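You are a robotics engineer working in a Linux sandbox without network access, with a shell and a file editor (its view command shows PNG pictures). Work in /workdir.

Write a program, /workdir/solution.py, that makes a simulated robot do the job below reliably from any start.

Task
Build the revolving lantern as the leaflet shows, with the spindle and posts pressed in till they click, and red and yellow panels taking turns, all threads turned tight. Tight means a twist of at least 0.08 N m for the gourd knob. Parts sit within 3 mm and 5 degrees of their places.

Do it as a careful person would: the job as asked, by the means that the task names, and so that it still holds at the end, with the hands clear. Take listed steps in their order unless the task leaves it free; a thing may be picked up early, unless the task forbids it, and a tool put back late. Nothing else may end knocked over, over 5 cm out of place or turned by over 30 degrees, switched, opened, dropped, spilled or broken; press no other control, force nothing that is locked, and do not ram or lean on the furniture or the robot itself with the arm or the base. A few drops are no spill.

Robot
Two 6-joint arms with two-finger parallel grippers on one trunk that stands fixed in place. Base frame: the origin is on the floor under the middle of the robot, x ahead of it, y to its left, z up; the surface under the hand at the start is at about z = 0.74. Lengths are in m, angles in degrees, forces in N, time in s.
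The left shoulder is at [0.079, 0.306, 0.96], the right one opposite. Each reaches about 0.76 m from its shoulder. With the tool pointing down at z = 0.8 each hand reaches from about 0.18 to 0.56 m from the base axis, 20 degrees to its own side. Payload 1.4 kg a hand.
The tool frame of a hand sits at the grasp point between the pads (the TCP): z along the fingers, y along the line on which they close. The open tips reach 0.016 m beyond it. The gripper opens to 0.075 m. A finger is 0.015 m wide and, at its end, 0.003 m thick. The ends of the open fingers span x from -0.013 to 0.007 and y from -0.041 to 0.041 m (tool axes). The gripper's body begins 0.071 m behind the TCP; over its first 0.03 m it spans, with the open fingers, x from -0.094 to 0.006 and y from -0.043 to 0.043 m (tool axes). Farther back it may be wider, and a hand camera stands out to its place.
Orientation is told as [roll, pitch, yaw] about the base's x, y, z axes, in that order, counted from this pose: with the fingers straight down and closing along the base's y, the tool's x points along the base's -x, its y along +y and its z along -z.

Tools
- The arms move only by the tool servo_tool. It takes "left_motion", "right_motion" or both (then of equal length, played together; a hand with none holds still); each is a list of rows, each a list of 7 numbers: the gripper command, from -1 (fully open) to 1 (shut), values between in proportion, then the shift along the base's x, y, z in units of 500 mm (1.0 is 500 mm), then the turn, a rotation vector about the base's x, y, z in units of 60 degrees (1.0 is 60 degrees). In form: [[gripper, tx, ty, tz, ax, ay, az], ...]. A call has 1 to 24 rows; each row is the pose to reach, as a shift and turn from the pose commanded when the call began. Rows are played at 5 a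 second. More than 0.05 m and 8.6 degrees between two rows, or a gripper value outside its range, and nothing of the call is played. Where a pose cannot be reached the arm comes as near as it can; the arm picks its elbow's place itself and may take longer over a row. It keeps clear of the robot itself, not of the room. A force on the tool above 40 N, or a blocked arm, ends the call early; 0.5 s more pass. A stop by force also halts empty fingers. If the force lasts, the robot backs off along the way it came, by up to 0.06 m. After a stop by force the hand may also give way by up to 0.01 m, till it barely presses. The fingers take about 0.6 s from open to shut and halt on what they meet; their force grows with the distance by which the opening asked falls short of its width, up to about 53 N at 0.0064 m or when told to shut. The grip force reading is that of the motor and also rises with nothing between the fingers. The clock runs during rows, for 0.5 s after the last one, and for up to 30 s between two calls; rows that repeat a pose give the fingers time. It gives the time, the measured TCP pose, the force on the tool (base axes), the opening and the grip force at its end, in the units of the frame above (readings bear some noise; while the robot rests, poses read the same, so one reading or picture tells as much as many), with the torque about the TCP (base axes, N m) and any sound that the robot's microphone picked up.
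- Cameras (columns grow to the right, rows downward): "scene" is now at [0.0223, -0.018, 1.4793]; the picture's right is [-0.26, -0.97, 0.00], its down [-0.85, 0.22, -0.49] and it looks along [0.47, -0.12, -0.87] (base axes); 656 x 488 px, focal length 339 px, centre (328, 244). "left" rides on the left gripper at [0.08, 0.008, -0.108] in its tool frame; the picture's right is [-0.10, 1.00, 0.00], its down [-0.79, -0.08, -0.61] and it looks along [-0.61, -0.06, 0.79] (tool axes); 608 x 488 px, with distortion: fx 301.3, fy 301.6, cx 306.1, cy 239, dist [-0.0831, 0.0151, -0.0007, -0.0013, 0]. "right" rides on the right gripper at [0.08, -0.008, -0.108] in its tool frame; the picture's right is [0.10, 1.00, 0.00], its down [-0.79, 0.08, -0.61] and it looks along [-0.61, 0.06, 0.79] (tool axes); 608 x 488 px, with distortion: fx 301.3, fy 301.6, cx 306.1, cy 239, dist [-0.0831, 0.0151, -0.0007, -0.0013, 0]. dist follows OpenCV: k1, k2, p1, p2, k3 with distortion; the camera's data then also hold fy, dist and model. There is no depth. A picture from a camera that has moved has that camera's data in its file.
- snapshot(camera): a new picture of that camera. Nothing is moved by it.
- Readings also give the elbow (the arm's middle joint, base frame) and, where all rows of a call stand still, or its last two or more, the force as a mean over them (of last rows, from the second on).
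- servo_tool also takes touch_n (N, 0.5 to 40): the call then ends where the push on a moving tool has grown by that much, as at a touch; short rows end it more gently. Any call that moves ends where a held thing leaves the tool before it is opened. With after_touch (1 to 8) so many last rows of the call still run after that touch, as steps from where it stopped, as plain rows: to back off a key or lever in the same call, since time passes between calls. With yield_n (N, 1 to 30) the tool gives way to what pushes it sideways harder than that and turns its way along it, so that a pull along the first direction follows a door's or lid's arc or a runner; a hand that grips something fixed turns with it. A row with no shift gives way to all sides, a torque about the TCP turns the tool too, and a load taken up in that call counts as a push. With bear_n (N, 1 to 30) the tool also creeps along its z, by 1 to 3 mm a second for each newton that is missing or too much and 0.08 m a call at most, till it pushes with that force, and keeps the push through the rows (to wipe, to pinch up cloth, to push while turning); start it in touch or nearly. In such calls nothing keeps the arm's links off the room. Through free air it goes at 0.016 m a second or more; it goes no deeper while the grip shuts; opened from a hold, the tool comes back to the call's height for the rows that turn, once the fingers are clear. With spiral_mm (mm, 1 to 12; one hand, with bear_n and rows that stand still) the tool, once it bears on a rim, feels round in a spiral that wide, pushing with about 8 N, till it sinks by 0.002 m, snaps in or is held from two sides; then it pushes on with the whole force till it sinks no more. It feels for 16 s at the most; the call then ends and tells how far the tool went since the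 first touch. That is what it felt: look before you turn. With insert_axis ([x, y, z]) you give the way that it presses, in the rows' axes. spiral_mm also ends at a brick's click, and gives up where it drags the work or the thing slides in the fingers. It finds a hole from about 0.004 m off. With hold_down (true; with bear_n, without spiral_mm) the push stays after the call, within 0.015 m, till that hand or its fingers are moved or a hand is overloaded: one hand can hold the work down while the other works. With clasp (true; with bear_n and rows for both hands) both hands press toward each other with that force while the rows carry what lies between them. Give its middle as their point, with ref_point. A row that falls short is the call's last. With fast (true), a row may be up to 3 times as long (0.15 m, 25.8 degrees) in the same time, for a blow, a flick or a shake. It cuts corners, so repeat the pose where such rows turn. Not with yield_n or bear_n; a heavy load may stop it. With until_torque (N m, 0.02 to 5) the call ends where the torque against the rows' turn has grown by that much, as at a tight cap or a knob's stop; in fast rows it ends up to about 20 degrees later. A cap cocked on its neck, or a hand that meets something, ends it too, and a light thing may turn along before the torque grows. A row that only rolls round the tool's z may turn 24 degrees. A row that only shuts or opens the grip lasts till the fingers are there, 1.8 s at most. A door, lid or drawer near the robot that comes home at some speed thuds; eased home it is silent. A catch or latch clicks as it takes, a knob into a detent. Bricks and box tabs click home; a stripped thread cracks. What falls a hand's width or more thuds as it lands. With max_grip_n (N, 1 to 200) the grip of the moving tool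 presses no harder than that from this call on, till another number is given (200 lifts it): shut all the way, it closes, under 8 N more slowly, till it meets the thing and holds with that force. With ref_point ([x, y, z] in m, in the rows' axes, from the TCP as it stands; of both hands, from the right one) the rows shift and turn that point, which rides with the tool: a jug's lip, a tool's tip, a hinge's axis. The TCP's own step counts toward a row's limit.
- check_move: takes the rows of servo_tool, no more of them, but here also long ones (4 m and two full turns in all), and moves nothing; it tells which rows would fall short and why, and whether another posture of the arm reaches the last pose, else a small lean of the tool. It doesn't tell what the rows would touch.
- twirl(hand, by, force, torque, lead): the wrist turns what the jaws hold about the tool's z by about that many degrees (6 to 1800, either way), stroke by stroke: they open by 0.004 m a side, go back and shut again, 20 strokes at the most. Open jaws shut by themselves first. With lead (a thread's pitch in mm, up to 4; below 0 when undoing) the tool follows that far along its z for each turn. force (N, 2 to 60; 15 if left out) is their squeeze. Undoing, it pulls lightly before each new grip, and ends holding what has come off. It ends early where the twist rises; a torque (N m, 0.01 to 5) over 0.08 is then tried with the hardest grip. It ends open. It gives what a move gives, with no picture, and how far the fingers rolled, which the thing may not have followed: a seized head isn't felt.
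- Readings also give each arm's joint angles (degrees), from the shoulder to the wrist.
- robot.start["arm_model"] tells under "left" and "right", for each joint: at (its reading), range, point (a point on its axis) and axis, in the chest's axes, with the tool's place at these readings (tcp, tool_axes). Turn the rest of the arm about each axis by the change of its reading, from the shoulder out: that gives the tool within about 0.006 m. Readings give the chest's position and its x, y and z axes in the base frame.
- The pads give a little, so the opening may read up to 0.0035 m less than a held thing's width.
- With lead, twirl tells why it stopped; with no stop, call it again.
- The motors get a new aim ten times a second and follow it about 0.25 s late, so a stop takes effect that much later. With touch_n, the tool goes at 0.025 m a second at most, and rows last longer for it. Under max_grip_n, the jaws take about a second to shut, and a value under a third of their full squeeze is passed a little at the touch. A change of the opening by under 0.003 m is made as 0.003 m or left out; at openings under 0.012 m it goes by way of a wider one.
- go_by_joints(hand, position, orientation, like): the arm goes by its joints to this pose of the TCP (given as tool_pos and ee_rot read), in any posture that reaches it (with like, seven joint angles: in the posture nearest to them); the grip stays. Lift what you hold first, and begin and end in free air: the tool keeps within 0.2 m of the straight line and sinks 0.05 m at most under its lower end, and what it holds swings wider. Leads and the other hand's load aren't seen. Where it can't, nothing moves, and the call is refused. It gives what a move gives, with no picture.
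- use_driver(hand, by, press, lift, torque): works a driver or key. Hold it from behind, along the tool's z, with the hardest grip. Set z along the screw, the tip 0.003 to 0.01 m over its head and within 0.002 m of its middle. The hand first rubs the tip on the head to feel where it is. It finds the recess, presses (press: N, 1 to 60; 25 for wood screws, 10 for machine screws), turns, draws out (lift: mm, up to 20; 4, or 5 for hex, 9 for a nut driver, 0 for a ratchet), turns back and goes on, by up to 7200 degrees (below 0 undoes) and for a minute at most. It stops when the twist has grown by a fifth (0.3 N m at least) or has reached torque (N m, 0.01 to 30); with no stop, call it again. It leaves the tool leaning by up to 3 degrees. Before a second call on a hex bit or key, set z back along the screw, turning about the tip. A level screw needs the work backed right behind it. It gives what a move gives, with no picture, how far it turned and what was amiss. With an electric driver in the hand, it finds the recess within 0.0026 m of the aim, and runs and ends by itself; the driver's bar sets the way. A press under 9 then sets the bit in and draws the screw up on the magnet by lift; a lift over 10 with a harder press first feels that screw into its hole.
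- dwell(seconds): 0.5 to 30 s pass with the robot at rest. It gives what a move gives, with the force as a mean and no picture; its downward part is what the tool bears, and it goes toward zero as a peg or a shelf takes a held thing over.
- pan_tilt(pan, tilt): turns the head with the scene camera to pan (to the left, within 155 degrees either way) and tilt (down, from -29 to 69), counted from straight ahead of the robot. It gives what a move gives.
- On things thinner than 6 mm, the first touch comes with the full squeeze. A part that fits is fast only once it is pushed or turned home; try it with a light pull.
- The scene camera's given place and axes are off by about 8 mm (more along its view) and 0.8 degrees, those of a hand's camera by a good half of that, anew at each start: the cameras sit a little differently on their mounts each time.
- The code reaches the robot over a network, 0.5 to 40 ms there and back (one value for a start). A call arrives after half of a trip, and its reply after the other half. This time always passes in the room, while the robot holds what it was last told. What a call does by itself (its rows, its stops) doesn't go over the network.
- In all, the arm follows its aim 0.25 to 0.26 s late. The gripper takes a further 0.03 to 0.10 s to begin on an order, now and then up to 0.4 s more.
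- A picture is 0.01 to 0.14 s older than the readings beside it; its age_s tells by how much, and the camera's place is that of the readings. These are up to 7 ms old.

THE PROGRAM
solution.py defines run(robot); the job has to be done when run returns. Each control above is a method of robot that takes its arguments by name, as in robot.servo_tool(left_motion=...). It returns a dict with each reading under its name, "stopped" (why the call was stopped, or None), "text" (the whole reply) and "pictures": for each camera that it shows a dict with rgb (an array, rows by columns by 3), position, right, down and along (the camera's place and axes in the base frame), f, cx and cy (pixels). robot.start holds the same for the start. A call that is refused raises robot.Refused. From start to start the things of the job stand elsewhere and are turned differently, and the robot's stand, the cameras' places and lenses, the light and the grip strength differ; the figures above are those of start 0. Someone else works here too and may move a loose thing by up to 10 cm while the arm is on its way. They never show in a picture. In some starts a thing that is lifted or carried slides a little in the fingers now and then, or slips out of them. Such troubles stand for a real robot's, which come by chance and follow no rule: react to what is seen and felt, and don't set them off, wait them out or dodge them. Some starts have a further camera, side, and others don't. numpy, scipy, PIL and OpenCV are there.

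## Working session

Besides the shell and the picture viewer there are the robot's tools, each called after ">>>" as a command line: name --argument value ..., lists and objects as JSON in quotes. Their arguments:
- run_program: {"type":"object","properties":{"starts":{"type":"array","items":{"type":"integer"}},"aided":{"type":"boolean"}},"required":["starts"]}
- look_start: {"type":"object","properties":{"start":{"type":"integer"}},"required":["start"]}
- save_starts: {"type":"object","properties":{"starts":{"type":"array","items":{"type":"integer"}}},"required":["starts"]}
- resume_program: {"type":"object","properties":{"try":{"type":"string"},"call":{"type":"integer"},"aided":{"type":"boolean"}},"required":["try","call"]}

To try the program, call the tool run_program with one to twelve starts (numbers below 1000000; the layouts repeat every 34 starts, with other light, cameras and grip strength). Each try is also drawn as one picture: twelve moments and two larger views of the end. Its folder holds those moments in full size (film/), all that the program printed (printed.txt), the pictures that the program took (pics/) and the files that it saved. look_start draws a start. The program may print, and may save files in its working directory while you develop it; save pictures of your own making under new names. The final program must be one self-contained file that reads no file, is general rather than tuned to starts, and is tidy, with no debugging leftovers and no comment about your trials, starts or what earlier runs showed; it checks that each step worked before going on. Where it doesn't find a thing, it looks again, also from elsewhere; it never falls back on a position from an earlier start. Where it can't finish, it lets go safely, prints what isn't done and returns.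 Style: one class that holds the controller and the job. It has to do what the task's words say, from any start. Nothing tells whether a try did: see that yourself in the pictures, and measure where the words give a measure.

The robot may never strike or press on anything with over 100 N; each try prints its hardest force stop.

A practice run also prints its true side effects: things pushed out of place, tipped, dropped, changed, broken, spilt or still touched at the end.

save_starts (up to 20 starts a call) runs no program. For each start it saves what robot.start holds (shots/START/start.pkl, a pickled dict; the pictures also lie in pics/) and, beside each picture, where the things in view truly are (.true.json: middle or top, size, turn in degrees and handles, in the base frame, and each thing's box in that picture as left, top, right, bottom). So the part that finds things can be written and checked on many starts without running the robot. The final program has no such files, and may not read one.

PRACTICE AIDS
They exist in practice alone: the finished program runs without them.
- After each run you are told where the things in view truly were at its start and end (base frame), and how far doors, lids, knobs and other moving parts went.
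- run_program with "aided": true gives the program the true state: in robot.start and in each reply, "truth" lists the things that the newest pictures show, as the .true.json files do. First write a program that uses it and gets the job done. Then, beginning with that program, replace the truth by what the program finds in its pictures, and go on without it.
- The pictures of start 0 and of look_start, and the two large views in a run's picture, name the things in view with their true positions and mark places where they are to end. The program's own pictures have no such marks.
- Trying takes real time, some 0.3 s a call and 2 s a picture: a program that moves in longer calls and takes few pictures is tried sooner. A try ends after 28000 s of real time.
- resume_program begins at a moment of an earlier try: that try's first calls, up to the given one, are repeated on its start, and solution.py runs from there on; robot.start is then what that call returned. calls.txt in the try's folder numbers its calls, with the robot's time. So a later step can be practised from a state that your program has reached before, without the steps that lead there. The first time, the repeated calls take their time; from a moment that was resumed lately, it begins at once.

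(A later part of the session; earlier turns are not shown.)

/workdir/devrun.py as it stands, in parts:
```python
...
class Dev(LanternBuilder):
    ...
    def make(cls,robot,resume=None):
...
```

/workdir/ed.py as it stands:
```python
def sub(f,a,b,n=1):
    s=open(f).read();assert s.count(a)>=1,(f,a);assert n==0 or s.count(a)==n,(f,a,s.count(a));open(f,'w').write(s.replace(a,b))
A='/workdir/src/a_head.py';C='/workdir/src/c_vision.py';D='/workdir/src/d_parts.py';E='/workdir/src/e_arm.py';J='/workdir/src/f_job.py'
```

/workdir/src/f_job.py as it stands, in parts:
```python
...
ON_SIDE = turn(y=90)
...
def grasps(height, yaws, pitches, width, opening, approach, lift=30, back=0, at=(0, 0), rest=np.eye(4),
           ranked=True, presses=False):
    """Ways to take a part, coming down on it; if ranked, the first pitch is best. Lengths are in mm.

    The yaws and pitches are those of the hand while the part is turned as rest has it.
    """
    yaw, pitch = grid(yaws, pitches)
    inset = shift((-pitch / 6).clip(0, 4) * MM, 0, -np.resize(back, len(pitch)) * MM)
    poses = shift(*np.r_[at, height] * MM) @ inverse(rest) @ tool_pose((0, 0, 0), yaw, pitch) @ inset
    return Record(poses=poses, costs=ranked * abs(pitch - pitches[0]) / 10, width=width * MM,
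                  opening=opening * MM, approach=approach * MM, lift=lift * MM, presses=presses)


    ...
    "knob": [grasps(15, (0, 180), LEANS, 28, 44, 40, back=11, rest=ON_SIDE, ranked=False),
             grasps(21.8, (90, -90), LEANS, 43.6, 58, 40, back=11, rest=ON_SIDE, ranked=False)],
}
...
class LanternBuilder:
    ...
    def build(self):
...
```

```bash
cd /workdir; head -60 runs/033_start382/log.txt | cut -c1-180; grep -B6 -A14 "TROUBLE the knob" runs/033_start382/log.txt | cut -c1-180
```

```text
TROUBLE the left hand can't reach that far ['step', 'move']
=== MARK trouble call 479 t 501.9
  #480 t502.9  l 2rows g0 d[ 3.5  1.1 37.2] r[-5.1 -4.5 -0.1] -> [ 322.1  -58.6 1008.1] F[-4.7, 6.5, -4.9] M[0.0, -0.08, -0.03] w28.5  
  #481 t503.9  l 2rows g0 d[ 0.3  0.4 33.9] r[-2.8 -2.1  0.1] -> [ 321.6  -59.8 1043.8] F[-1.4, 2.3, -2.7] M[-0.05, 0.0, -0.01] w28.5  
  #482 t507.6  l 16rows g0 d[ -62.2  291.8 -241.4] r[ 28.5  11.3 -12. ] -> [264.1 229.  805.1] F[1.1, 0.1, -0.9] M[0.03, -0.04, -0.02] w28.5  
  #483 t509.0  l 4rows g0 d[ -2.4   1.4 -29.1] r[0.4 0.4 0. ] -> [258.5 231.3 776.7] F[0.3, -0.4, -0.5] M[0.0, 0.02, -0.03] w28.5  
rel crown [-1.24 -0.35  4.09 -0.41  0.08  0.17] seen 0.74
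  #484 t509.7  l 1rows g0 d[-0. -0. -4.] r[-0. -0. -0.] -> [258.5 231.  773.7] F[0.5, -0.1, 3.1] M[0.05, 0.21, 0.07] w28.5  
rel crown [-1.36 -0.52  1.06 -0.31  0.05  0.17] seen 0.74
rel crown [-1.36 -0.52  1.06 -0.31  0.05  0.17] seen 0.74
  #485 t510.4  l 1rows g0 d[-0. -0. -4.] r[-0. -0. -0.] -> [258.4 231.2 772.8] F[0.3, -0.7, 4.4] M[-0.02, 0.29, 0.08] w28.5  
rel crown [-1.31 -0.24  0.16 -0.21  0.03  0.07] seen 0.74
rel crown [-1.31 -0.24  0.16 -0.21  0.03  0.07] seen 0.74
  #486 t511.1  l 1rows g0 d[0.  0.1 6.1] r[0. 0. 0.] -> [257.6 231.4 773.8] F[1.6, -1.3, -2.2] M[-0.02, 0.0, 0.04] w28.5  
  #487 t512.1  l 1rows g56 d[0. 0. 0.] r[0. 0. 0.] -> [257.7 231.5 773.6] F[0.5, 0.5, -0.2] M[-0.04, 0.0, -0.02] w55.5  
  #488 t513.0  l 2rows g56 d[-1.4 -0.2 45.3] r[-0.1  0.2  0.1] -> [255.1 233.1 817.4] F[0.9, -0.4, -1.5] M[-0.02, 0.0, 0.04] w55.5  
LOOK #489 left 0.22s tool[-0.72  0.22  0.72 -0.13 -0.29 -0.03]  all 0.88 crown:0.86/1116(0.4) postrack:0.94/212(1.3)
released crown [ 0.39 -0.19  0.01  0.   -0.    0.43] seen 0.86
PLAN crown 1 0.0s cost 1.7 left [257.19 242.93 766.82 -12.32 -17.39 -69.9 ] [316.81 -48.95 926.77 -10.74 -18.15 -60.71]
  #490 t515.5  l 8rows g56 d[ 1.2  3.5 -4.7] r[-28.9  -8.    3.5] -> [257.5 235.8 816.4] F[-0.1, 0.1, 0.4] M[0.01, 0.02, -0.01] w55.5  
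LOOK #491 left 0.22s tool[ 0.28 -0.47 -0.09  0.05  0.02  0.  ]  all 0.87 base:0.71/143(1.4) crown:0.86/1133(1.2) postrack:1.00/305(1.6)
  #492 t516.4  l 1rows g56 d[ 1.3 -0.4 -7.7] r[0.1 0.1 0.2] -> [258.9 234.4 808. ] F[0.5, -0.3, 2.7] M[-0.01, 0.0, -0.07] w55.5  
  #493 t517.3  l 2rows g56 d[ -0.7   1.  -36.4] r[ 0.1 -0.1  0. ] -> [259.2 234.9 772.7] F[-0.1, 0.5, 0.9] M[0.04, 0.04, 0.01] w55.5  
LOOK #494 left 0.25s tool[ 0.18  0.09 -0.33 -0.01  0.07 -0.01]  all 0.81 base:0.63/52(2.6) crown:0.78/1311(0.2) postrack:0.99/276(0.5)
  #495 t518.3  l 1rows g56 d[-0.8  0.5 -4.2] r[ 0.1 -0.1 -0.1] -> [256.4 235.8 768.1] F[0.0, 0.3, 2.2] M[0.03, 0.03, -0.06] w55.5  
  #496 t519.0  l 1rows g56 d[ 1.4 -0.2  0.1] r[-0.2 -0.  -0.1] -> [257.  236.3 767.9] F[0.2, -0.5, 0.5] M[0.01, -0.03, -0.01] w55.5  
  #497 t519.8  l 1rows g56 d[ 1.  -0.6  0.2] r[-0.2  0.  -0.2] -> [257.6 235.5 767.6] F[-0.8, 0.5, 0.4] M[0.03, -0.01, 0.01] w55.5  
  #498 t520.9  l 1rows g0 d[0. 0. 0.] r[0. 0. 0.] -> [257.6 235.2 767.6] F[-0.7, 0.8, 0.5] M[0.0, -0.04, -0.01] w28.8  
  #499 t522.0  l 3rows g0 d[ 0.  -0.2 29.5] r[ 0.  -0.  -0.2] -> [254.4 236.6 794.4] F[-0.3, -0.3, -2.0] M[-0.02, -0.03, -0.02] w28.8  
  #500 t524.5  r 9rows g75 d[  93.9 -128.4   17.6] r[-2.   2.3 44.6] -> [ 264.5 -269.8 1058.8] F[1.3, -0.4, 1.5] M[0.01, -0.06, 0.01] w75.0  
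  #501 t528.2  l 16rows g0 d[  61.2 -298.2  192.5] r[-1.3  0.   9.6] -> [318.3 -62.9 986.9] F[-0.5, 1.2, -1.5] M[-0.02, 0.0, 0.01] w28.8  
LOOK #503 left 1.40s tool[ 0.03 -0.55  0.41  0.08 -0.05 -0.05] grip[-0.31 -0.08  0.02 -0.4  -1.22 -0.56] all 0.68 base:0.57/128(4.7) crown:0.71/1812(1.2) panelrack:0.91/32(0.8) kno
  #504 t530.6  l 2rows g0 d[ -1.    5.5 -32.6] r[ 0.9  0.7 -0.6] -> [317.2 -59.2 953.9] F[2.8, -4.7, 0.4] M[0.06, 0.03, 0.04] w28.8  
LOOK #506 left 1.54s tool[ 0.03 -0.23 -0.07  0.02 -0.01 -0.02] grip[-0.03 -0.02 -0.05  0.01  0.04  0.01] all 0.65 base:0.47/157(0.5) crown:0.71/1804(0.3) panelrack:0.88/26(0.2)
  #507 t532.9  l 1rows g0 d[-0.2  2.3 -3.6] r[-0.1  0.1 -0. ] -> [316.8 -55.6 947.3] F[2.4, -3.5, 1.1] M[0.05, 0.04, 0.01] w28.8  
  #508 t533.6  l 1rows g0 d[-0.  -0.7  2.5] r[-0.4 -0.1  0. ] -> [317.7 -54.6 949.1] F[1.4, -2.7, -1.9] M[0.02, 0.01, 0.03] w28.8  
  #509 t534.3  l 1rows g0 d[-0.7 -1.5  1.1] r[-0.2 -0.2 -0.1] -> [316.9 -55.3 950.2] F[-0.5, 0.2, -1.1] M[0.03, -0.01, 0.0] w28.8  
  #510 t535.0  l 1rows g0 d[-0.1 -0.9  0.2] r[ 0.2  0.1 -0.1] -> [316.6 -56.2 952.8] F[-0.9, 0.6, -0.9] M[0.02, -0.01, -0.02] w28.8  
  #511 t536.5  l 5rows g0 d[  0.   -0.4 -14.8] r[ 0.2  0.2 -0. ] -> [317.2 -57.3 940.9] F[-0.2, 0.5, -1.0] M[0.01, 0.01, 0.0] w28.8  
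rel crown [-0.13 -1.05  9.41 -0.31  0.02  0.04] seen 0.71
  #512 t537.5  l 2rows g0 d[ -0.1  -0.1 -10. ] r[-0.  0.  0.] -> [316.6 -56.8 932.8] F[0.7, -2.2, 1.9] M[0.19, 0.08, 0.02] w28.8  
rel crown [-0.2  -0.17  1.3  -0.15  0.26  0.04] seen 0.71
  #513 t538.4  l 1rows g56 d[0. 0. 0.] r[0. 0. 0.] -> [316.9 -57.6 931.8] F[0.9, -0.3, 0.4] M[0.03, 0.02, -0.01] w55.8  
  #514 t539.5  l 2rows g56 d[ 0.8 -0.3 49.2] r[-0.6 -0.1 -0.1] -> [317.8 -58.9 980.6] F[-4.3, 4.8, -2.6] M[-0.04, -0.03, -0.04] w55.8  
LOOK #516 left 0.44s tool[ 0.22  0.65  0.52 -0.01 -0.02 -0.02]  all 0.70 base:0.45/177(1.0) crown:0.75/1695(1.0) panelrack:0.71/72(0.8)
released crown [ 0.5  -0.57  0.8   0.06  0.05 -0.15] seen 0.75
=== MARK crown call 516 t 539.5
  #517 t543.9  l 17rows g56 d[-110.1  584.9   22. ] r[  4.2  12.7 106.8] -> [ 212.   526.7 1002.3] F[0.7, 1.3, 1.4] M[0.04, -0.05, 0.0] w55.8  
  #518 t546.7  r 10rows g75 d[  53.2 -116.9 -179.1] r[-11.2  25.3 -60.2] -> [ 317.5 -384.9  879. ] F[3.2, -0.5, 0.7] M[0.03, 0.03, 0.07] w75.0  
LOOK #519 right 0.12s tool[ 0.48 -0.04 -0.11 -0.01  0.03 -0.03]  all 0.79 base:0.70/50(2.7) panelrack:0.96/213(1.6) knob:0.45/99(2.5)
FIND knob True 1.1s seen 0.90/70 [ 336.82 -459.94  754.    -34.82   85.03   34.82]
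PLAN knob 1 0.0s cost inf
PLAN knob 36 0.0s cost 3.4 right [ 348.56 -448.39  762.82  -13.98   34.15   43.03] [ 297.09 -474.95  759.75  -22.99  -39.83  -56.91]
PLAN knob 1 0.0s cost 5.4 right [ 347.51 -449.42  765.     -0.      0.     44.53] [ 318.95 -418.85  765.      0.      0.    -75.47]
PLAN knob 1 0.0s cost 4.9 right [ 352.36 -444.65  765.     -0.      0.    -45.47] [ 305.43 -479.34  765.     -0.      0.    -75.47]
  #520 t549.8  r 7rows g58 d[ 28.2 -65.4 -76. ] r[  6.5  13.7 -37. ] -> [ 343.7 -452.7  802.6] F[-1.2, 0.9, 0.5] M[0.0, -0.01, 0.01] w58.0  
LOOK #521 right 0.11s tool[0.05 0.06 0.08 0.07 0.07 0.01]  all 0.94 panelrack:0.95/241(0.4) knob:0.93/67(0.7)
  #522 t550.7  r 1rows g58 d[ 0.8  0.2 -5.6] r[-0.1 -0.   0.9] -> [ 345.3 -453.2  797.7] F[-0.8, 1.1, 0.8] M[-0.03, 0.02, -0.03] w58.0  
  #523 t551.6  r 2rows g58 d[ -0.1   1.2 -31.2] r[-0.1  0.1  0.1] -> [ 345.2 -452.3  767.9] F[-1.7, 0.6, 1.3] M[0.04, 0.02, 0.01] w58.0  
LOOK #524 right 0.10s tool[ 0.   -0.15 -0.    0.07  0.06  0.01]  all 0.96 panelrack:0.95/210(0.0) knob:0.99/76(1.5)
  #522 t550.7  r 1rows g58 d[ 0.8  0.2 -5.6] r[-0.1 -0.   0.9] -> [ 345.3 -453.2  797.7] F[-0.8, 1.1, 0.8] M[-0.03, 0.02, -0.03] w58.0  
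  #523 t551.6  r 2rows g58 d[ -0.1   1.2 -31.2] r[-0.1  0.1  0.1] -> [ 345.2 -452.3  767.9] F[-1.7, 0.6, 1.3] M[0.04, 0.02, 0.01] w58.0  
LOOK #524 right 0.10s tool[ 0.   -0.15 -0.    0.07  0.06  0.01]  all 0.96 panelrack:0.95/210(0.0) knob:0.99/76(1.5)
  #525 t552.4  r 1rows g58 d[ 0.9  1.9 -4.2] r[-0.1 -0.1  0.3] -> [ 345.9 -449.4  763.7] F[0.2, 0.4, 1.0] M[0.06, -0.01, 0.01] w58.0  
  #526 t553.9  r 1rows g0 d[0. 0. 0.] r[0. 0. 0.] -> [ 345.2 -449.9  763.2] F[1.0, 0.3, 0.8] M[0.0, 0.01, 0.0] w43.2  
  #527 t555.7  r 3rows g0 d[-0.6 -0.3 29.4] r[ 0.2  0.2 -0.2] -> [ 343.7 -448.5  791.6] F[-0.4, 0.4, 0.2] M[-0.02, 0.01, -0.01] w0.0  {'stopped': 'stopped in row 3 (right hand): th
TROUBLE the knob has slipped out of the fingers ['screw_knob', 'start_knob', 'stand_knob', 'prepare', 'relocate', 'take', 'move', 'servo', 'check_load']
=== MARK trouble call 527 t 555.7
  #528 t556.7  r 1rows g20 d[0. 0. 0.] r[0. 0. 0.] -> [ 343.7 -448.6  791.7] F[0.2, -0.9, -1.1] M[-0.05, 0.03, 0.0] w20.0  
  #529 t558.8  r 8rows g20 d[-150.5  -86.7  207.8] r[-6.5 -6.7 -0.1] -> [ 196.  -533.9  993.1] F[-0.7, 1.9, -1.4] M[-0.03, 0.04, -0.03] w20.0  
FIND knob True 1.0s seen 0.73/26 [ 357.77 -442.23  740.      0.      0.      0.38]
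  #531 t561.6  r 5rows g75 d[ 107.2   26.4 -115.8] r[-1.7 -2.4 14. ] -> [ 301.9 -507.4  884.5] F[-0.1, 0.4, 1.3] M[0.03, 0.03, 0.0] w75.0  
LOOK #532 right 0.11s tool[-0.11  0.19 -0.2  -0.01  0.02 -0.01]  all 0.73 panelrack:0.92/207(0.9) knob:0.30/94(2.5)
FIND knob True 1.1s seen 0.47/70 [ 346.67 -450.8   754.    -38.65   83.85   38.65]
PLAN knob 1 0.0s cost inf
PLAN knob 36 0.0s cost 3.4 right [ 357.37 -438.28  762.82  -15.54   33.7    47.82] [ 240.   -534.17  759.75  -34.4   -34.4   -85.15]
PLAN knob 1 0.0s cost 5.4 right [ 356.42 -439.4   765.     -0.      0.     49.5 ] [ 318.85 -418.94  765.      0.      0.    -70.5 ]
PLAN knob 1 0.0s cost 4.9 right [ 360.83 -434.23  765.     -0.      0.    -40.5 ] [ 305.35 -478.88  765.     -0.      0.    -70.5 ]
  #533 t564.1  r 4rows g58 d[ 52.5  66.7 -79.2] r[ 7.   9.7 -9.9] -> [ 349.3 -441.3  803.9] F[-3.6, 1.2, 0.8] M[0.09, 0.02, -0.03] w58.0  
LOOK #534 right 0.10s tool[ 0.1   0.17 -0.05  0.03  0.05  0.  ]  all 0.84 panelrack:0.94/217(0.7) knob:0.52/65(1.7)
  #535 t565.0  r 1rows g58 d[ 1.4 -0.9 -6.3] r[-0.1  0.   3.9] -> [ 351.1 -442.9  797.9] F[-0.6, 0.1, 0.0] M[0.04, 0.03, -0.02] w58.0  
--
rel knob [-0.24 -0.84  0.85  0.22 -0.36 -0.52] seen 0.50
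  #547 t577.4  r 1rows g0 d[0.  0.  6.2] r[0. 0. 0.] -> [ 296.3 -484.8  771.9] F[0.3, -0.5, -1.7] M[-0.03, 0.01, -0.01] w29.3  
  #548 t578.3  r 1rows g58 d[0. 0. 0.] r[0. 0. 0.] -> [ 295.5 -484.7  772.1] F[0.2, -0.1, -1.3] M[0.04, -0.04, 0.03] w58.3  
  #549 t579.3  r 2rows g58 d[-1.3  1.  40.7] r[-0.   0.2 -0.1] -> [ 294.9 -483.3  812.5] F[1.2, -2.7, -1.4] M[-0.01, -0.05, 0.0] w58.3  
LOOK #550 right 0.10s tool[-0.11 -0.02  0.24  0.06  0.01 -0.  ]  all 0.75 panelrack:0.95/169(1.2) knob:0.22/67(2.3)
FIND knob True 1.1s seen 0.88/76 [ 282.27 -467.74  754.      4.43   89.92   -4.43]
TROUBLE the knob is not where it was ['screw_knob', 'start_knob', 'stand_knob', 'prepare', 'relocate', 'set_down', 'let_go', 'let_go', 'confirm']
=== MARK trouble call 550 t 579.3
  #551 t582.1  r 5rows g75 d[-30.4   2.1  87.6] r[ 2.3  1.8 27. ] -> [ 264.1 -482.9  899.3] F[-0.5, 1.2, 0.2] M[-0.04, -0.02, -0.01] w75.0  
LOOK #552 right 0.12s tool[ 0.1  -0.03 -0.08  0.02  0.03 -0.01]  all 0.95 panelrack:0.94/200(0.8) knob:0.97/61(0.3)
FIND knob True 1.1s seen 0.97/59 [ 282.6  -467.97  754.      3.63   89.95   -3.63]
PLAN knob 1 0.0s cost 4.0 right [ 299.01 -469.3   762.82    1.45   35.98   -4.47] [ 240.   -534.17  759.75  -34.4   -34.4   -85.15]
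  #553 t585.4  r 8rows g48 d[ 29.5   5.3 -95.9] r[14.9 32.7 37.7] -> [ 295.2 -479.1  807.4] F[-0.9, 0.8, 0.0] M[0.0, -0.04, -0.02] w48.0  
LOOK #554 right 0.12s tool[-0.25 -0.14 -0.13 -0.01 -0.01 -0.  ]  all 0.91 panelrack:0.96/56(1.5) knob:0.86/58(1.8)
  #555 t586.3  r 1rows g48 d[-1.6  2.9 -7.8] r[ 0.1  0.3 -0.3] -> [ 294.9 -475.9  799.3] F[0.5, -1.0, 1.0] M[0.03, 0.04, 0.04] w48.0  
  #556 t587.1  r 1rows g48 d[-1.6  0.6 -1.3] r[ 0.2  0.4 -0.2] -> [ 291.6 -474.3  797.7] F[-5.1, 2.0, 1.3] M[-0.03, -0.06, 0.02] w48.0  
  #557 t588.1  r 2rows g48 d[  1.   -0.6 -30.9] r[ 0.  -0.1 -0.1] -> [ 293.  -474.3  766.5] F[0.3, -1.2, -0.3] M[0.0, 0.03, 0.06] w48.0  
LOOK #558 right 0.09s tool[ 0.2  -0.07  0.12  0.    0.01  0.  ]  all 0.77 panelrack:1.00/21(0.8) knob:0.71/79(1.2)
  #559 t589.0  r 1rows g48 d[ 0.9 -0.4 -2.8] r[-0.  -0.3 -1.7] -> [ 294.2 -475.2  763.3] F[-4.5, 1.7, 1.7] M[-0.02, 0.0, 0.02] w48.0  
  #560 t590.4  r 1rows g0 d[0. 0. 0.] r[0. 0. 0.] -> [ 294.5 -475.4  763.5] F[0.3, 1.2, 0.0] M[0.0, 0.01, 0.02] w26.5  
  #561 t591.5  r 3rows g0 d[ 0.4 -0.3 30.1] r[ 0.  -0.1 -0.1] -> [ 294.4 -475.1  790.6] F[1.7, -0.7, -0.8] M[0.02, -0.04, 0.01] w26.5  
```

```bash
cd /workdir; for f in runs/02[4-9]*/log.txt runs/03*/log.txt; do awk -v f=$f '/1rows g0 d\[0. 0. 0.\].* w4[1-5]\./{n=NR; printf "%s %s ->", f, $NF} n&&NR>n&&NR<=n+3{for(i=1;i<=NF;i++) if($i ~ /^w[0-9]/) printf " %s",$i; if(NR==n+3) print ""}' $f; done
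```

```text
runs/031_start348/log.txt w43.2 -> w43.2 w43.2 w43.2
runs/031_start365/log.txt w43.3 -> w43.3 w43.3 w43.3
runs/031_start368/log.txt w43.2 -> w43.2 w43.2 w43.2
runs/031_start369/log.txt w43.2 -> w43.2 w43.2 w43.2
runs/031_start371/log.txt w43.2 -> w43.2 w43.2 w43.2
runs/032_start381/log.txt w43.0 -> w43.0 w43.0 w43.0
runs/033_start382/log.txt w43.2 -> w0.0
```

```bash
cd /workdir; cat > e91.py <<'E'
from ed import *
sub(J,'''           ranked=True, presses=False):''','''           ranked=True, presses=False, cost=0):''')
sub(J,'''costs=ranked * abs(pitch - pitches[0]) / 10,''','''costs=cost + ranked * abs(pitch - pitches[0]) / 10,''')
sub(J,'''43.6, 58, 40, back=11, rest=ON_SIDE, ranked=False)''','''43.6, 58, 40, back=11, rest=ON_SIDE, ranked=False, cost=2)''')
E
python3 e91.py; cat > solution.py <<'E'
exec(open('/workdir/devrun.py').read())
@guarded
def run(robot): Dev.make(robot).build()
E
F=2 python3 dry.py "[8,25]"; df -h /workdir | tail -1; du -sh runs
```

```text
8 The lantern is built. sim 615 cpu 10 calls 359 base [320. -50. -16.] ba:r0 ri:r8 pa1:r5 pa3:r5 kn:r6 kn:r3 kn:r2
25 The lantern is built. sim 613 cpu 12 calls 358 base [310. -50. -15.] ba:r0 ri:r8 pa5:r5 pa4:r5 kn:r6 kn:r4 kn:r2
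/dev/vda        252G   18G   64G  22% /
16G	runs
```

>>> run_program --starts '[383,384,385,386,387,388,389,390,391,392,393,394]'

```text
start 383: the program ran to its end; ended at 686 s after 597 calls; force stops 0; side effects: none; picture: runs/034_start383/film.png
truly, at the start (base frame, m): lantern base middle [0.427, -0.094, 0.756], turned -2.0 degrees; candle ring middle [0.325, -0.423, 0.756], turned -76.0 degrees; paper rotor middle [0.254, -0.273, 0.778], turned -88.0 degrees; red lantern panel middle [0.51, -0.272, 0.81], turned 0.0 degrees; yellow lantern panel middle [0.51, -0.356, 0.81], turned 0.0 degrees; red lantern panel middle [0.51, -0.31, 0.81], turned 0.0 degrees; yellow lantern panel middle [0.51, -0.398, 0.81], turned 0.0 degrees; red lantern panel middle [0.51, -0.436, 0.81], turned 0.0 degrees; yellow lantern panel middle [0.51, -0.478, 0.81], turned 0.0 degrees; lantern crown middle [0.334, 0.18, 0.762], turned -105.0 degrees; lantern spindle middle [0.515, 0.06, 0.806], turned -90.0 degrees; grooved post middle [0.515, 0.3, 0.824], turned -90.0 degrees; grooved post middle [0.515, 0.26, 0.824], turned -90.0 degrees; grooved post middle [0.515, 0.22, 0.824], turned -90.0 degrees; grooved post middle [0.515, 0.18, 0.824], turned -90.0 degrees; grooved post middle [0.515, 0.14, 0.824], turned -90.0 degrees
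truly, at the end (base frame, m): lantern base middle [0.318, -0.067, 0.756], turned -19.0 degrees; candle ring middle [0.319, -0.067, 0.775], turned -65.0 degrees; paper rotor middle [0.319, -0.067, 0.857], turned -20.0 degrees; red lantern panel middle [0.394, -0.052, 0.835], turned 100.0 degrees; yellow lantern panel middle [0.344, 0.007, 0.835], turned -19.0 degrees; red lantern panel middle [0.268, -0.007, 0.835], turned 40.0 degrees; yellow lantern panel middle [0.369, -0.126, 0.835], turned 40.0 degrees; red lantern panel middle [0.292, -0.14, 0.835], turned -19.0 degrees; yellow lantern panel middle [0.242, -0.081, 0.835], turned 100.0 degrees; lantern crown middle [0.318, -0.067, 0.923], turned -140.0 degrees; grooved post middle [0.301, 0.022, 0.837], turned -139.0 degrees; grooved post middle [0.386, -0.008, 0.837], turned -79.0 degrees; grooved post middle [0.233, -0.037, 0.837], turned -139.0 degrees; grooved post middle [0.403, -0.097, 0.837], turned 161.0 degrees; grooved post middle [0.25, -0.125, 0.837], turned -80.0 degrees; grooved post middle [0.334, -0.155, 0.837], turned -139.0 degrees
The lantern is built.

start 384: the program ran to its end; ended at 742 s after 641 calls; force stops 0; side effects: none; picture: runs/034_start384/film.png
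truly, at the start (base frame, m): lantern base middle [0.454, -0.004, 0.756], turned -164.0 degrees; candle ring middle [0.29, -0.442, 0.756], turned 8.0 degrees; paper rotor middle [0.342, -0.32, 0.778], turned -34.0 degrees; red lantern panel middle [0.51, -0.172, 0.81], turned 0.0 degrees; yellow lantern panel middle [0.51, -0.256, 0.81], turned 0.0 degrees; red lantern panel middle [0.51, -0.21, 0.81], turned 0.0 degrees; yellow lantern panel middle [0.51, -0.298, 0.81], turned 0.0 degrees; red lantern panel middle [0.51, -0.336, 0.81], turned 0.0 degrees; yellow lantern panel middle [0.51, -0.378, 0.81], turned 0.0 degrees; lantern crown middle [0.35, 0.276, 0.762], turned -100.0 degrees; lantern spindle middle [0.515, 0.16, 0.806], turned -90.0 degrees; grooved post middle [0.515, 0.4, 0.824], turned -90.0 degrees; grooved post middle [0.515, 0.36, 0.824], turned -90.0 degrees; grooved post middle [0.515, 0.32, 0.824], turned -90.0 degrees; grooved post middle [0.515, 0.28, 0.824], turned -90.0 degrees; grooved post middle [0.515, 0.24, 0.824], turned -90.0 degrees
truly, at the end (base frame, m): lantern base middle [0.325, -0.025, 0.756], turned -136.0 degrees; candle ring middle [0.326, -0.024, 0.775], turned 164.0 degrees; paper rotor middle [0.325, -0.024, 0.857], turned 24.0 degrees; red lantern panel middle [0.271, 0.031, 0.835], turned 44.0 degrees; yellow lantern panel middle [0.379, -0.081, 0.835], turned 44.0 degrees; red lantern panel middle [0.304, -0.1, 0.835], turned -16.0 degrees; yellow lantern panel middle [0.25, -0.044, 0.835], turned 104.0 degrees; red lantern panel middle [0.401, -0.006, 0.835], turned 104.0 degrees; yellow lantern panel middle [0.347, 0.05, 0.835], turned -16.0 degrees; lantern crown middle [0.325, -0.025, 0.923], turned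 -136.0 degrees; lantern spindle middle [0.325, -0.025, 0.822], turned -131.0 degrees; grooved post middle [0.303, 0.062, 0.837], turned -136.0 degrees; grooved post middle [0.39, 0.038, 0.837], turned 164.0 degrees; grooved post middle [0.238, 0.0, 0.837], turned -76.0 degrees; grooved post middle [0.412, -0.05, 0.837], turned -76.0 degrees; grooved post middle [0.26, -0.087, 0.837], turned -76.0 degrees
Trouble: the base has slipped out of the fingers.
Trouble: the panel 4 does not seem to sit right.
The lantern is built.

start 385: the program ran to its end; ended at 673 s after 582 calls; force stops 0; side effects: none; picture: runs/034_start385/film.png
truly, at the start (base frame, m): lantern base middle [0.36, -0.05, 0.756], turned -90.0 degrees; candle ring middle [0.465, -0.54, 0.756], turned -9.0 degrees; paper rotor middle [0.28, -0.252, 0.778], turned 105.0 degrees; red lantern panel middle [0.46, -0.222, 0.81], turned 0.0 degrees; yellow lantern panel middle [0.46, -0.306, 0.81], turned 0.0 degrees; red lantern panel middle [0.46, -0.26, 0.81], turned 0.0 degrees; yellow lantern panel middle [0.46, -0.348, 0.81], turned 0.0 degrees; red lantern panel middle [0.46, -0.386, 0.81], turned 0.0 degrees; yellow lantern panel middle [0.46, -0.428, 0.81], turned 0.0 degrees; lantern crown middle [0.281, 0.252, 0.762], turned -99.0 degrees; lantern spindle middle [0.465, 0.11, 0.806], turned -90.0 degrees; grooved post middle [0.465, 0.35, 0.824], turned -90.0 degrees; grooved post middle [0.465, 0.31, 0.824], turned -90.0 degrees; grooved post middle [0.465, 0.27, 0.824], turned -90.0 degrees; grooved post middle [0.465, 0.23, 0.824], turned -90.0 degrees; grooved post middle [0.465, 0.19, 0.824], turned -90.0 degrees
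truly, at the end (base frame, m): lantern base middle [0.318, -0.059, 0.756], turned -78.0 degrees; candle ring middle [0.319, -0.058, 0.775], turned -122.0 degrees; paper rotor middle [0.318, -0.058, 0.857], turned 133.0 degrees; red lantern panel middle [0.294, -0.133, 0.835], turned -17.0 degrees; yellow lantern panel middle [0.242, -0.076, 0.835], turned 102.0 degrees; red lantern panel middle [0.266, -0.001, 0.835], turned 42.0 degrees; yellow lantern panel middle [0.371, -0.116, 0.835], turned 42.0 degrees; red lantern panel middle [0.395, -0.041, 0.835], turned 102.0 degrees; yellow lantern panel middle [0.343, 0.016, 0.835], turned -17.0 degrees; lantern crown middle [0.318, -0.059, 0.923], turned 162.0 degrees; lantern spindle middle [0.318, -0.059, 0.822], turned -138.0 degrees; grooved post middle [0.299, 0.029, 0.837], turned -138.0 degrees; grooved post middle [0.385, 0.002, 0.837], turned -79.0 degrees; grooved post middle [0.233, -0.032, 0.837], turned -77.0 degrees; grooved post middle [0.404, -0.086, 0.837], turned -78.0 degrees; grooved post middle [0.252, -0.119, 0.837], turned -78.0 degrees
Trouble: the crown is not where it was.
The lantern is built.

start 386: the program ran to its end; ended at 658 s after 556 calls; force stops 0; side effects: none; picture: runs/034_start386/film.png
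truly, at the start (base frame, m): lantern base middle [0.397, -0.165, 0.756], turned -178.0 degrees; candle ring middle [0.303, -0.631, 0.756], turned 132.0 degrees; paper rotor middle [0.45, -0.668, 0.778], turned -64.0 degrees; red lantern panel middle [0.46, -0.322, 0.81], turned 0.0 degrees; yellow lantern panel middle [0.46, -0.406, 0.81], turned 0.0 degrees; red lantern panel middle [0.46, -0.36, 0.81], turned 0.0 degrees; yellow lantern panel middle [0.46, -0.448, 0.81], turned 0.0 degrees; red lantern panel middle [0.46, -0.486, 0.81], turned 0.0 degrees; yellow lantern panel middle [0.46, -0.528, 0.81], turned 0.0 degrees; lantern crown middle [0.264, 0.135, 0.762], turned -87.0 degrees; lantern spindle middle [0.465, 0.01, 0.806], turned -90.0 degrees; grooved post middle [0.465, 0.25, 0.824], turned -90.0 degrees; grooved post middle [0.465, 0.21, 0.824], turned -90.0 degrees; grooved post middle [0.465, 0.17, 0.824], turned -90.0 degrees; grooved post middle [0.465, 0.13, 0.824], turned -90.0 degrees; grooved post middle [0.465, 0.09, 0.824], turned -90.0 degrees
truly, at the end (base frame, m): lantern base middle [0.343, -0.089, 0.756], turned 154.0 degrees; candle ring middle [0.343, -0.088, 0.775], turned -11.0 degrees; paper rotor middle [0.343, -0.088, 0.857], turned 15.0 degrees; red lantern panel middle [0.421, -0.082, 0.835], turned 94.0 degrees; yellow lantern panel middle [0.377, -0.018, 0.835], turned -26.0 degrees; red lantern panel middle [0.309, -0.159, 0.835], turned -26.0 degrees; yellow lantern panel middle [0.387, -0.152, 0.835], turned 34.0 degrees; red lantern panel middle [0.299, -0.024, 0.835], turned 34.0 degrees; yellow lantern panel middle [0.266, -0.094, 0.835], turned 94.0 degrees; lantern crown middle [0.343, -0.089, 0.923],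 turned -146.0 degrees; lantern spindle middle [0.343, -0.089, 0.822], turned -146.0 degrees; grooved post middle [0.336, 0.001, 0.837], turned -145.0 degrees; grooved post middle [0.417, -0.038, 0.837], turned -86.0 degrees; grooved post middle [0.262, -0.05, 0.837], turned -86.0 degrees; grooved post middle [0.424, -0.128, 0.837], turned -86.0 degrees; grooved post middle [0.269, -0.139, 0.837], turned -86.0 degrees
The lantern is built.

start 387: the program ran to its end; ended at 687 s after 583 calls; force stops 0; side effects: none; picture: runs/034_start387/film.png
truly, at the start (base frame, m): lantern base middle [0.36, -0.05, 0.756], turned -90.0 degrees; candle ring middle [0.389, -0.503, 0.756], turned 113.0 degrees; paper rotor middle [0.3, -0.239, 0.778], turned -94.0 degrees; red lantern panel middle [0.46, -0.222, 0.81], turned 0.0 degrees; yellow lantern panel middle [0.46, -0.306, 0.81], turned 0.0 degrees; red lantern panel middle [0.46, -0.26, 0.81], turned 0.0 degrees; yellow lantern panel middle [0.46, -0.348, 0.81], turned 0.0 degrees; red lantern panel middle [0.46, -0.386, 0.81], turned 0.0 degrees; yellow lantern panel middle [0.46, -0.428, 0.81], turned 0.0 degrees; lantern crown middle [0.256, 0.227, 0.762], turned -89.0 degrees; lantern spindle middle [0.465, 0.11, 0.806], turned -90.0 degrees; grooved post middle [0.465, 0.35, 0.824], turned -90.0 degrees; grooved post middle [0.465, 0.31, 0.824], turned -90.0 degrees; grooved post middle [0.465, 0.27, 0.824], turned -90.0 degrees; grooved post middle [0.465, 0.23, 0.824], turned -90.0 degrees; grooved post middle [0.465, 0.19, 0.824], turned -90.0 degrees
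truly, at the end (base frame, m): lantern base middle [0.319, -0.054, 0.756], turned -78.0 degrees; candle ring middle [0.319, -0.053, 0.775], turned 147.0 degrees; paper rotor middle [0.319, -0.054, 0.857], turned -10.0 degrees; red lantern panel middle [0.295, -0.128, 0.835], turned -18.0 degrees; yellow lantern panel middle [0.243, -0.07, 0.835], turned 102.0 degrees; red lantern panel middle [0.267, 0.005, 0.835], turned 42.0 degrees; yellow lantern panel middle [0.372, -0.112, 0.835], turned 42.0 degrees; red lantern panel middle [0.395, -0.038, 0.835], turned 102.0 degrees; yellow lantern panel middle [0.343, 0.021, 0.835], turned -18.0 degrees; lantern crown middle [0.319, -0.054, 0.923], turned -79.0 degrees; grooved post middle [0.3, 0.034, 0.837], turned -138.0 degrees; grooved post middle [0.386, 0.007, 0.837], turned -79.0 degrees; grooved post middle [0.233, -0.026, 0.837], turned -79.0 degrees; grooved post middle [0.404, -0.081, 0.837], turned -79.0 degrees; grooved post middle [0.252, -0.114, 0.837], turned -79.0 degrees; grooved post middle [0.337, -0.142, 0.837], turned 160.0 degrees
Trouble: the rotor is not where it was.
Trouble: the rotor is not where it was.
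Trouble: the crown has slipped out of the fingers.
The lantern is built.

start 388: the program ran to its end; ended at 683 s after 588 calls; force stops 0; side effects: none; picture: runs/034_start388/film.png
truly, at the start (base frame, m): lantern base middle [0.41, -0.05, 0.756], turned -90.0 degrees; candle ring middle [0.587, -0.149, 0.756], turned -170.0 degrees; paper rotor middle [0.309, -0.257, 0.778], turned -83.0 degrees; red lantern panel middle [0.51, -0.222, 0.81], turned 0.0 degrees; yellow lantern panel middle [0.51, -0.306, 0.81], turned 0.0 degrees; red lantern panel middle [0.51, -0.26, 0.81], turned 0.0 degrees; yellow lantern panel middle [0.51, -0.348, 0.81], turned 0.0 degrees; red lantern panel middle [0.51, -0.386, 0.81], turned 0.0 degrees; yellow lantern panel middle [0.51, -0.428, 0.81], turned 0.0 degrees; lantern crown middle [0.307, 0.21, 0.762], turned -90.0 degrees; lantern spindle middle [0.515, 0.11, 0.806], turned -90.0 degrees; grooved post middle [0.515, 0.35, 0.824], turned -90.0 degrees; grooved post middle [0.515, 0.31, 0.824], turned -90.0 degrees; grooved post middle [0.515, 0.27, 0.824], turned -90.0 degrees; grooved post middle [0.515, 0.23, 0.824], turned -90.0 degrees; grooved post middle [0.515, 0.19, 0.824], turned -90.0 degrees
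truly, at the end (base frame, m): lantern base middle [0.328, -0.048, 0.756], turned -77.0 degrees; candle ring middle [0.328, -0.048, 0.775], turned 28.0 degrees; paper rotor middle [0.327, -0.048, 0.857], turned -58.0 degrees; red lantern panel middle [0.305, -0.123, 0.835], turned -18.0 degrees; yellow lantern panel middle [0.351, 0.026, 0.835], turned -17.0 degrees; red lantern panel middle [0.275, 0.009, 0.835], turned 42.0 degrees; yellow lantern panel middle [0.381, -0.105, 0.835], turned 43.0 degrees; red lantern panel middle [0.404, -0.031, 0.835], turned 103.0 degrees; yellow lantern panel middle [0.252, -0.065, 0.835], turned 103.0 degrees; lantern crown middle [0.328, -0.049, 0.923], turned -77.0 degrees; lantern spindle middle [0.328, -0.048, 0.822], turned -137.0 degrees; grooved post middle [0.308, 0.04, 0.837], turned -137.0 degrees; grooved post middle [0.394, 0.013, 0.837], turned -77.0 degrees; grooved post middle [0.242, -0.021, 0.837], turned -77.0 degrees; grooved post middle [0.414, -0.075, 0.837], turned -77.0 degrees; grooved post middle [0.262, -0.109, 0.837], turned -77.0 degrees
Trouble: the panel 4 does not seem to sit right.
The lantern is built.

start 389: the program ran to its end; ended at 654 s after 564 calls; force stops 0; side effects: none; picture: runs/034_start389/film.png
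truly, at the start (base frame, m): lantern base middle [0.37, -0.11, 0.756], turned 2.0 degrees; candle ring middle [0.402, -0.579, 0.756], turned -138.0 degrees; paper rotor middle [0.268, -0.331, 0.778], turned -5.0 degrees; red lantern panel middle [0.46, -0.272, 0.81], turned 0.0 degrees; yellow lantern panel middle [0.46, -0.356, 0.81], turned 0.0 degrees; red lantern panel middle [0.46, -0.31, 0.81], turned 0.0 degrees; yellow lantern panel middle [0.46, -0.398, 0.81], turned 0.0 degrees; red lantern panel middle [0.46, -0.436, 0.81], turned 0.0 degrees; yellow lantern panel middle [0.46, -0.478, 0.81], turned 0.0 degrees; lantern crown middle [0.293, 0.188, 0.762], turned -88.0 degrees; lantern spindle middle [0.465, 0.06, 0.806], turned -90.0 degrees; grooved post middle [0.465, 0.3, 0.824], turned -90.0 degrees; grooved post middle [0.465, 0.26, 0.824], turned -90.0 degrees; grooved post middle [0.465, 0.22, 0.824], turned -90.0 degrees; grooved post middle [0.465, 0.18, 0.824], turned -90.0 degrees; grooved post middle [0.465, 0.14, 0.824], turned -90.0 degrees
truly, at the end (base frame, m): lantern base middle [0.318, -0.068, 0.756], turned -19.0 degrees; candle ring middle [0.319, -0.068, 0.775], turned 102.0 degrees; paper rotor middle [0.318, -0.068, 0.857], turned 35.0 degrees; red lantern panel middle [0.294, -0.142, 0.835], turned -19.0 degrees; yellow lantern panel middle [0.344, 0.006, 0.835], turned -19.0 degrees; red lantern panel middle [0.267, -0.009, 0.835], turned 41.0 degrees; yellow lantern panel middle [0.37, -0.126, 0.835], turned 41.0 degrees; red lantern panel middle [0.395, -0.052, 0.835], turned 101.0 degrees; yellow lantern panel middle [0.242, -0.083, 0.835], turned 101.0 degrees; lantern crown middle [0.318, -0.068, 0.923], turned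 -139.0 degrees; grooved post middle [0.3, 0.02, 0.837], turned -138.0 degrees; grooved post middle [0.386, -0.009, 0.837], turned -79.0 degrees; grooved post middle [0.233, -0.039, 0.837], turned -139.0 degrees; grooved post middle [0.403, -0.097, 0.837], turned -79.0 degrees; grooved post middle [0.251, -0.127, 0.837], turned -79.0 degrees; grooved post middle [0.336, -0.156, 0.837], turned -139.0 degrees
The lantern is built.

start 390: the program ran to its end; ended at 666 s after 579 calls; force stops 0; side effects: none; picture: runs/034_start390/film.png
truly, at the start (base frame, m): lantern base middle [0.412, -0.039, 0.756], turned -90.0 degrees; candle ring middle [0.262, -0.489, 0.756], turned -158.0 degrees; paper rotor middle [0.313, -0.309, 0.778], turned -69.0 degrees; red lantern panel middle [0.51, -0.222, 0.81], turned 0.0 degrees; yellow lantern panel middle [0.51, -0.306, 0.81], turned 0.0 degrees; red lantern panel middle [0.51, -0.26, 0.81], turned 0.0 degrees; yellow lantern panel middle [0.51, -0.348, 0.81], turned 0.0 degrees; red lantern panel middle [0.51, -0.386, 0.81], turned 0.0 degrees; yellow lantern panel middle [0.51, -0.428, 0.81], turned 0.0 degrees; lantern crown middle [0.33, 0.267, 0.762], turned -91.0 degrees; lantern spindle middle [0.515, 0.11, 0.806], turned -90.0 degrees; grooved post middle [0.515, 0.35, 0.824], turned -90.0 degrees; grooved post middle [0.515, 0.31, 0.824], turned -90.0 degrees; grooved post middle [0.515, 0.27, 0.824], turned -90.0 degrees; grooved post middle [0.515, 0.23, 0.824], turned -90.0 degrees; grooved post middle [0.515, 0.19, 0.824], turned -90.0 degrees
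truly, at the end (base frame, m): lantern base middle [0.328, -0.048, 0.756], turned -76.0 degrees; paper rotor middle [0.328, -0.048, 0.857], turned -23.0 degrees; red lantern panel middle [0.274, 0.008, 0.835], turned 44.0 degrees; yellow lantern panel middle [0.349, 0.027, 0.835], turned -16.0 degrees; red lantern panel middle [0.307, -0.123, 0.835], turned -16.0 degrees; yellow lantern panel middle [0.383, -0.104, 0.835], turned 44.0 degrees; red lantern panel middle [0.403, -0.029, 0.835], turned 104.0 degrees; yellow lantern panel middle [0.253, -0.068, 0.835], turned 104.0 degrees; lantern crown middle [0.328, -0.048, 0.923], turned -136.0 degrees; lantern spindle middle [0.328, -0.048, 0.822], turned -135.0 degrees; grooved post middle [0.306, 0.039, 0.837], turned -136.0 degrees; grooved post middle [0.392, 0.015, 0.837], turned -76.0 degrees; grooved post middle [0.241, -0.024, 0.837], turned -137.0 degrees; grooved post middle [0.414, -0.072, 0.837], turned -76.0 degrees; grooved post middle [0.263, -0.111, 0.837], turned -76.0 degrees; grooved post middle [0.35, -0.135, 0.837], turned -76.0 degrees
Trouble: the rotor is not where it was.
The lantern is built.

start 391: the program ran to its end; ended at 675 s after 599 calls; force stops 0; side effects: none; picture: runs/034_start391/film.png
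truly, at the start (base frame, m): lantern base middle [0.41, -0.05, 0.756], turned -90.0 degrees; candle ring middle [0.595, -0.09, 0.756], turned -153.0 degrees; paper rotor middle [0.324, -0.237, 0.778], turned 90.0 degrees; red lantern panel middle [0.51, -0.222, 0.81], turned 0.0 degrees; yellow lantern panel middle [0.51, -0.306, 0.81], turned 0.0 degrees; red lantern panel middle [0.51, -0.26, 0.81], turned 0.0 degrees; yellow lantern panel middle [0.51, -0.348, 0.81], turned 0.0 degrees; red lantern panel middle [0.51, -0.386, 0.81], turned 0.0 degrees; yellow lantern panel middle [0.51, -0.428, 0.81], turned 0.0 degrees; lantern crown middle [0.334, 0.245, 0.762], turned -77.0 degrees; lantern spindle middle [0.515, 0.11, 0.806], turned -90.0 degrees; grooved post middle [0.515, 0.35, 0.824], turned -90.0 degrees; grooved post middle [0.515, 0.31, 0.824], turned -90.0 degrees; grooved post middle [0.515, 0.27, 0.824], turned -90.0 degrees; grooved post middle [0.515, 0.23, 0.824], turned -90.0 degrees; grooved post middle [0.515, 0.19, 0.824], turned -90.0 degrees
truly, at the end (base frame, m): lantern base middle [0.329, -0.047, 0.756], turned -76.0 degrees; candle ring middle [0.33, -0.047, 0.775], turned 119.0 degrees; paper rotor middle [0.33, -0.047, 0.857], turned 119.0 degrees; red lantern panel middle [0.307, -0.122, 0.835], turned -16.0 degrees; yellow lantern panel middle [0.351, 0.028, 0.835], turned -16.0 degrees; red lantern panel middle [0.275, 0.009, 0.835], turned 44.0 degrees; yellow lantern panel middle [0.383, -0.104, 0.835], turned 44.0 degrees; red lantern panel middle [0.405, -0.028, 0.835], turned 104.0 degrees; yellow lantern panel middle [0.254, -0.065, 0.835], turned 104.0 degrees; lantern crown middle [0.329, -0.048, 0.923], turned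 -76.0 degrees; grooved post middle [0.308, 0.04, 0.837], turned -136.0 degrees; grooved post middle [0.394, 0.015, 0.837], turned -77.0 degrees; grooved post middle [0.243, -0.022, 0.837], turned -76.0 degrees; grooved post middle [0.416, -0.072, 0.837], turned -76.0 degrees; grooved post middle [0.264, -0.11, 0.837], turned -76.0 degrees; grooved post middle [0.351, -0.135, 0.837], turned -136.0 degrees
The lantern is built.

start 392: the program ran to its end; ended at 714 s after 611 calls; force stops 0; side effects: none; picture: runs/034_start392/film.png
truly, at the start (base frame, m): lantern base middle [0.366, 0.02, 0.756], turned 94.0 degrees; candle ring middle [0.355, -0.517, 0.756], turned 122.0 degrees; paper rotor middle [0.328, -0.226, 0.778], turned -168.0 degrees; red lantern panel middle [0.51, -0.172, 0.81], turned 0.0 degrees; yellow lantern panel middle [0.51, -0.256, 0.81], turned 0.0 degrees; red lantern panel middle [0.51, -0.21, 0.81], turned 0.0 degrees; yellow lantern panel middle [0.51, -0.298, 0.81], turned 0.0 degrees; red lantern panel middle [0.51, -0.336, 0.81], turned 0.0 degrees; yellow lantern panel middle [0.51, -0.378, 0.81], turned 0.0 degrees; lantern crown middle [0.373, 0.317, 0.762], turned -91.0 degrees; lantern spindle middle [0.515, 0.16, 0.806], turned -90.0 degrees; grooved post middle [0.515, 0.4, 0.824], turned -90.0 degrees; grooved post middle [0.515, 0.36, 0.824], turned -90.0 degrees; grooved post middle [0.515, 0.32, 0.824], turned -90.0 degrees; grooved post middle [0.515, 0.28, 0.824], turned -90.0 degrees; grooved post middle [0.515, 0.24, 0.824], turned -90.0 degrees
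truly, at the end (base frame, m): lantern base middle [0.331, -0.035, 0.756], turned 106.0 degrees; candle ring middle [0.331, -0.035, 0.775], turned 91.0 degrees; paper rotor middle [0.331, -0.035, 0.857], turned -137.0 degrees; red lantern panel middle [0.275, 0.019, 0.835], turned 45.0 degrees; yellow lantern panel middle [0.387, -0.089, 0.835], turned 46.0 degrees; red lantern panel middle [0.312, -0.111, 0.835], turned -14.0 degrees; yellow lantern panel middle [0.256, -0.056, 0.835], turned 106.0 degrees; red lantern panel middle [0.406, -0.014, 0.835], turned 106.0 degrees; yellow lantern panel middle [0.351, 0.04, 0.835], turned -14.0 degrees; lantern crown middle [0.331, -0.035, 0.923], turned -135.0 degrees; grooved post middle [0.306, 0.051, 0.837], turned -134.0 degrees; grooved post middle [0.394, 0.029, 0.837], turned -75.0 degrees; grooved post middle [0.244, -0.013, 0.837], turned -134.0 degrees; grooved post middle [0.418, -0.058, 0.837], turned -75.0 degrees; grooved post middle [0.268, -0.1, 0.837], turned -74.0 degrees; grooved post middle [0.355, -0.122, 0.837], turned -75.0 degrees
Trouble: the ring is not where it was.
The lantern is built.

start 393: the program ran to its end; ended at 638 s after 552 calls; force stops 0; side effects: none; picture: runs/034_start393/film.png
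truly, at the start (base frame, m): lantern base middle [0.36, -0.15, 0.756], turned -90.0 degrees; candle ring middle [0.333, -0.482, 0.756], turned -103.0 degrees; paper rotor middle [0.244, -0.34, 0.778], turned -91.0 degrees; red lantern panel middle [0.46, -0.322, 0.81], turned 0.0 degrees; yellow lantern panel middle [0.46, -0.406, 0.81], turned 0.0 degrees; red lantern panel middle [0.46, -0.36, 0.81], turned 0.0 degrees; yellow lantern panel middle [0.46, -0.448, 0.81], turned 0.0 degrees; red lantern panel middle [0.46, -0.486, 0.81], turned 0.0 degrees; yellow lantern panel middle [0.46, -0.528, 0.81], turned 0.0 degrees; lantern crown middle [0.32, 0.146, 0.762], turned -87.0 degrees; lantern spindle middle [0.465, 0.01, 0.806], turned -90.0 degrees; grooved post middle [0.465, 0.25, 0.824], turned -90.0 degrees; grooved post middle [0.465, 0.21, 0.824], turned -90.0 degrees; grooved post middle [0.465, 0.17, 0.824], turned -90.0 degrees; grooved post middle [0.465, 0.13, 0.824], turned -90.0 degrees; grooved post middle [0.465, 0.09, 0.824], turned -90.0 degrees
truly, at the end (base frame, m): lantern base middle [0.313, -0.098, 0.756], turned -80.0 degrees; candle ring middle [0.312, -0.097, 0.775], turned -50.0 degrees; paper rotor middle [0.313, -0.097, 0.857], turned -8.0 degrees; red lantern panel middle [0.287, -0.171, 0.835], turned -20.0 degrees; yellow lantern panel middle [0.339, -0.024, 0.835], turned -20.0 degrees; red lantern panel middle [0.389, -0.083, 0.835], turned 100.0 degrees; yellow lantern panel middle [0.364, -0.157, 0.835], turned 40.0 degrees; red lantern panel middle [0.263, -0.038, 0.835], turned 40.0 degrees; yellow lantern panel middle [0.236, -0.112, 0.835], turned 100.0 degrees; lantern crown middle [0.313, -0.098, 0.923], turned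 -80.0 degrees; grooved post middle [0.297, -0.009, 0.837], turned -140.0 degrees; grooved post middle [0.382, -0.04, 0.837], turned -80.0 degrees; grooved post middle [0.228, -0.067, 0.837], turned -81.0 degrees; grooved post middle [0.398, -0.128, 0.837], turned -80.0 degrees; grooved post middle [0.244, -0.156, 0.837], turned -80.0 degrees; grooved post middle [0.329, -0.186, 0.837], turned -140.0 degrees
The lantern is built.

start 394: the program ran to its end; ended at 662 s after 585 calls; force stops 0; side effects: none; picture: runs/034_start394/film.png
truly, at the start (base frame, m): lantern base middle [0.38, -0.036, 0.756], turned 85.0 degrees; candle ring middle [0.364, -0.452, 0.756], turned -41.0 degrees; paper rotor middle [0.259, -0.25, 0.778], turned -92.0 degrees; red lantern panel middle [0.46, -0.222, 0.81], turned 0.0 degrees; yellow lantern panel middle [0.46, -0.306, 0.81], turned 0.0 degrees; red lantern panel middle [0.46, -0.26, 0.81], turned 0.0 degrees; yellow lantern panel middle [0.46, -0.348, 0.81], turned 0.0 degrees; red lantern panel middle [0.46, -0.386, 0.81], turned 0.0 degrees; yellow lantern panel middle [0.46, -0.428, 0.81], turned 0.0 degrees; lantern crown middle [0.311, 0.282, 0.762], turned -94.0 degrees; lantern spindle middle [0.465, 0.11, 0.806], turned -90.0 degrees; grooved post middle [0.465, 0.35, 0.824], turned -90.0 degrees; grooved post middle [0.465, 0.31, 0.824], turned -90.0 degrees; grooved post middle [0.465, 0.27, 0.824], turned -90.0 degrees; grooved post middle [0.465, 0.23, 0.824], turned -90.0 degrees; grooved post middle [0.465, 0.19, 0.824], turned -90.0 degrees
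truly, at the end (base frame, m): lantern base middle [0.316, -0.043, 0.756], turned 104.0 degrees; candle ring middle [0.316, -0.042, 0.775], turned -1.0 degrees; paper rotor middle [0.316, -0.043, 0.857], turned -89.0 degrees; red lantern panel middle [0.295, -0.118, 0.835], turned -16.0 degrees; yellow lantern panel middle [0.241, -0.061, 0.835], turned 103.0 degrees; red lantern panel middle [0.263, 0.014, 0.835], turned 44.0 degrees; yellow lantern panel middle [0.371, -0.1, 0.835], turned 44.0 degrees; red lantern panel middle [0.393, -0.024, 0.835], turned 104.0 degrees; yellow lantern panel middle [0.338, 0.032, 0.835], turned -16.0 degrees; lantern crown middle [0.316, -0.043, 0.923], turned -137.0 degrees; grooved post middle [0.295, 0.044, 0.837], turned -136.0 degrees; grooved post middle [0.382, 0.019, 0.837], turned -76.0 degrees; grooved post middle [0.23, -0.018, 0.837], turned -136.0 degrees; grooved post middle [0.403, -0.068, 0.837], turned -76.0 degrees; grooved post middle [0.251, -0.105, 0.837], turned -76.0 degrees; grooved post middle [0.338, -0.13, 0.837], turned -77.0 degrees
The lantern is built.
```

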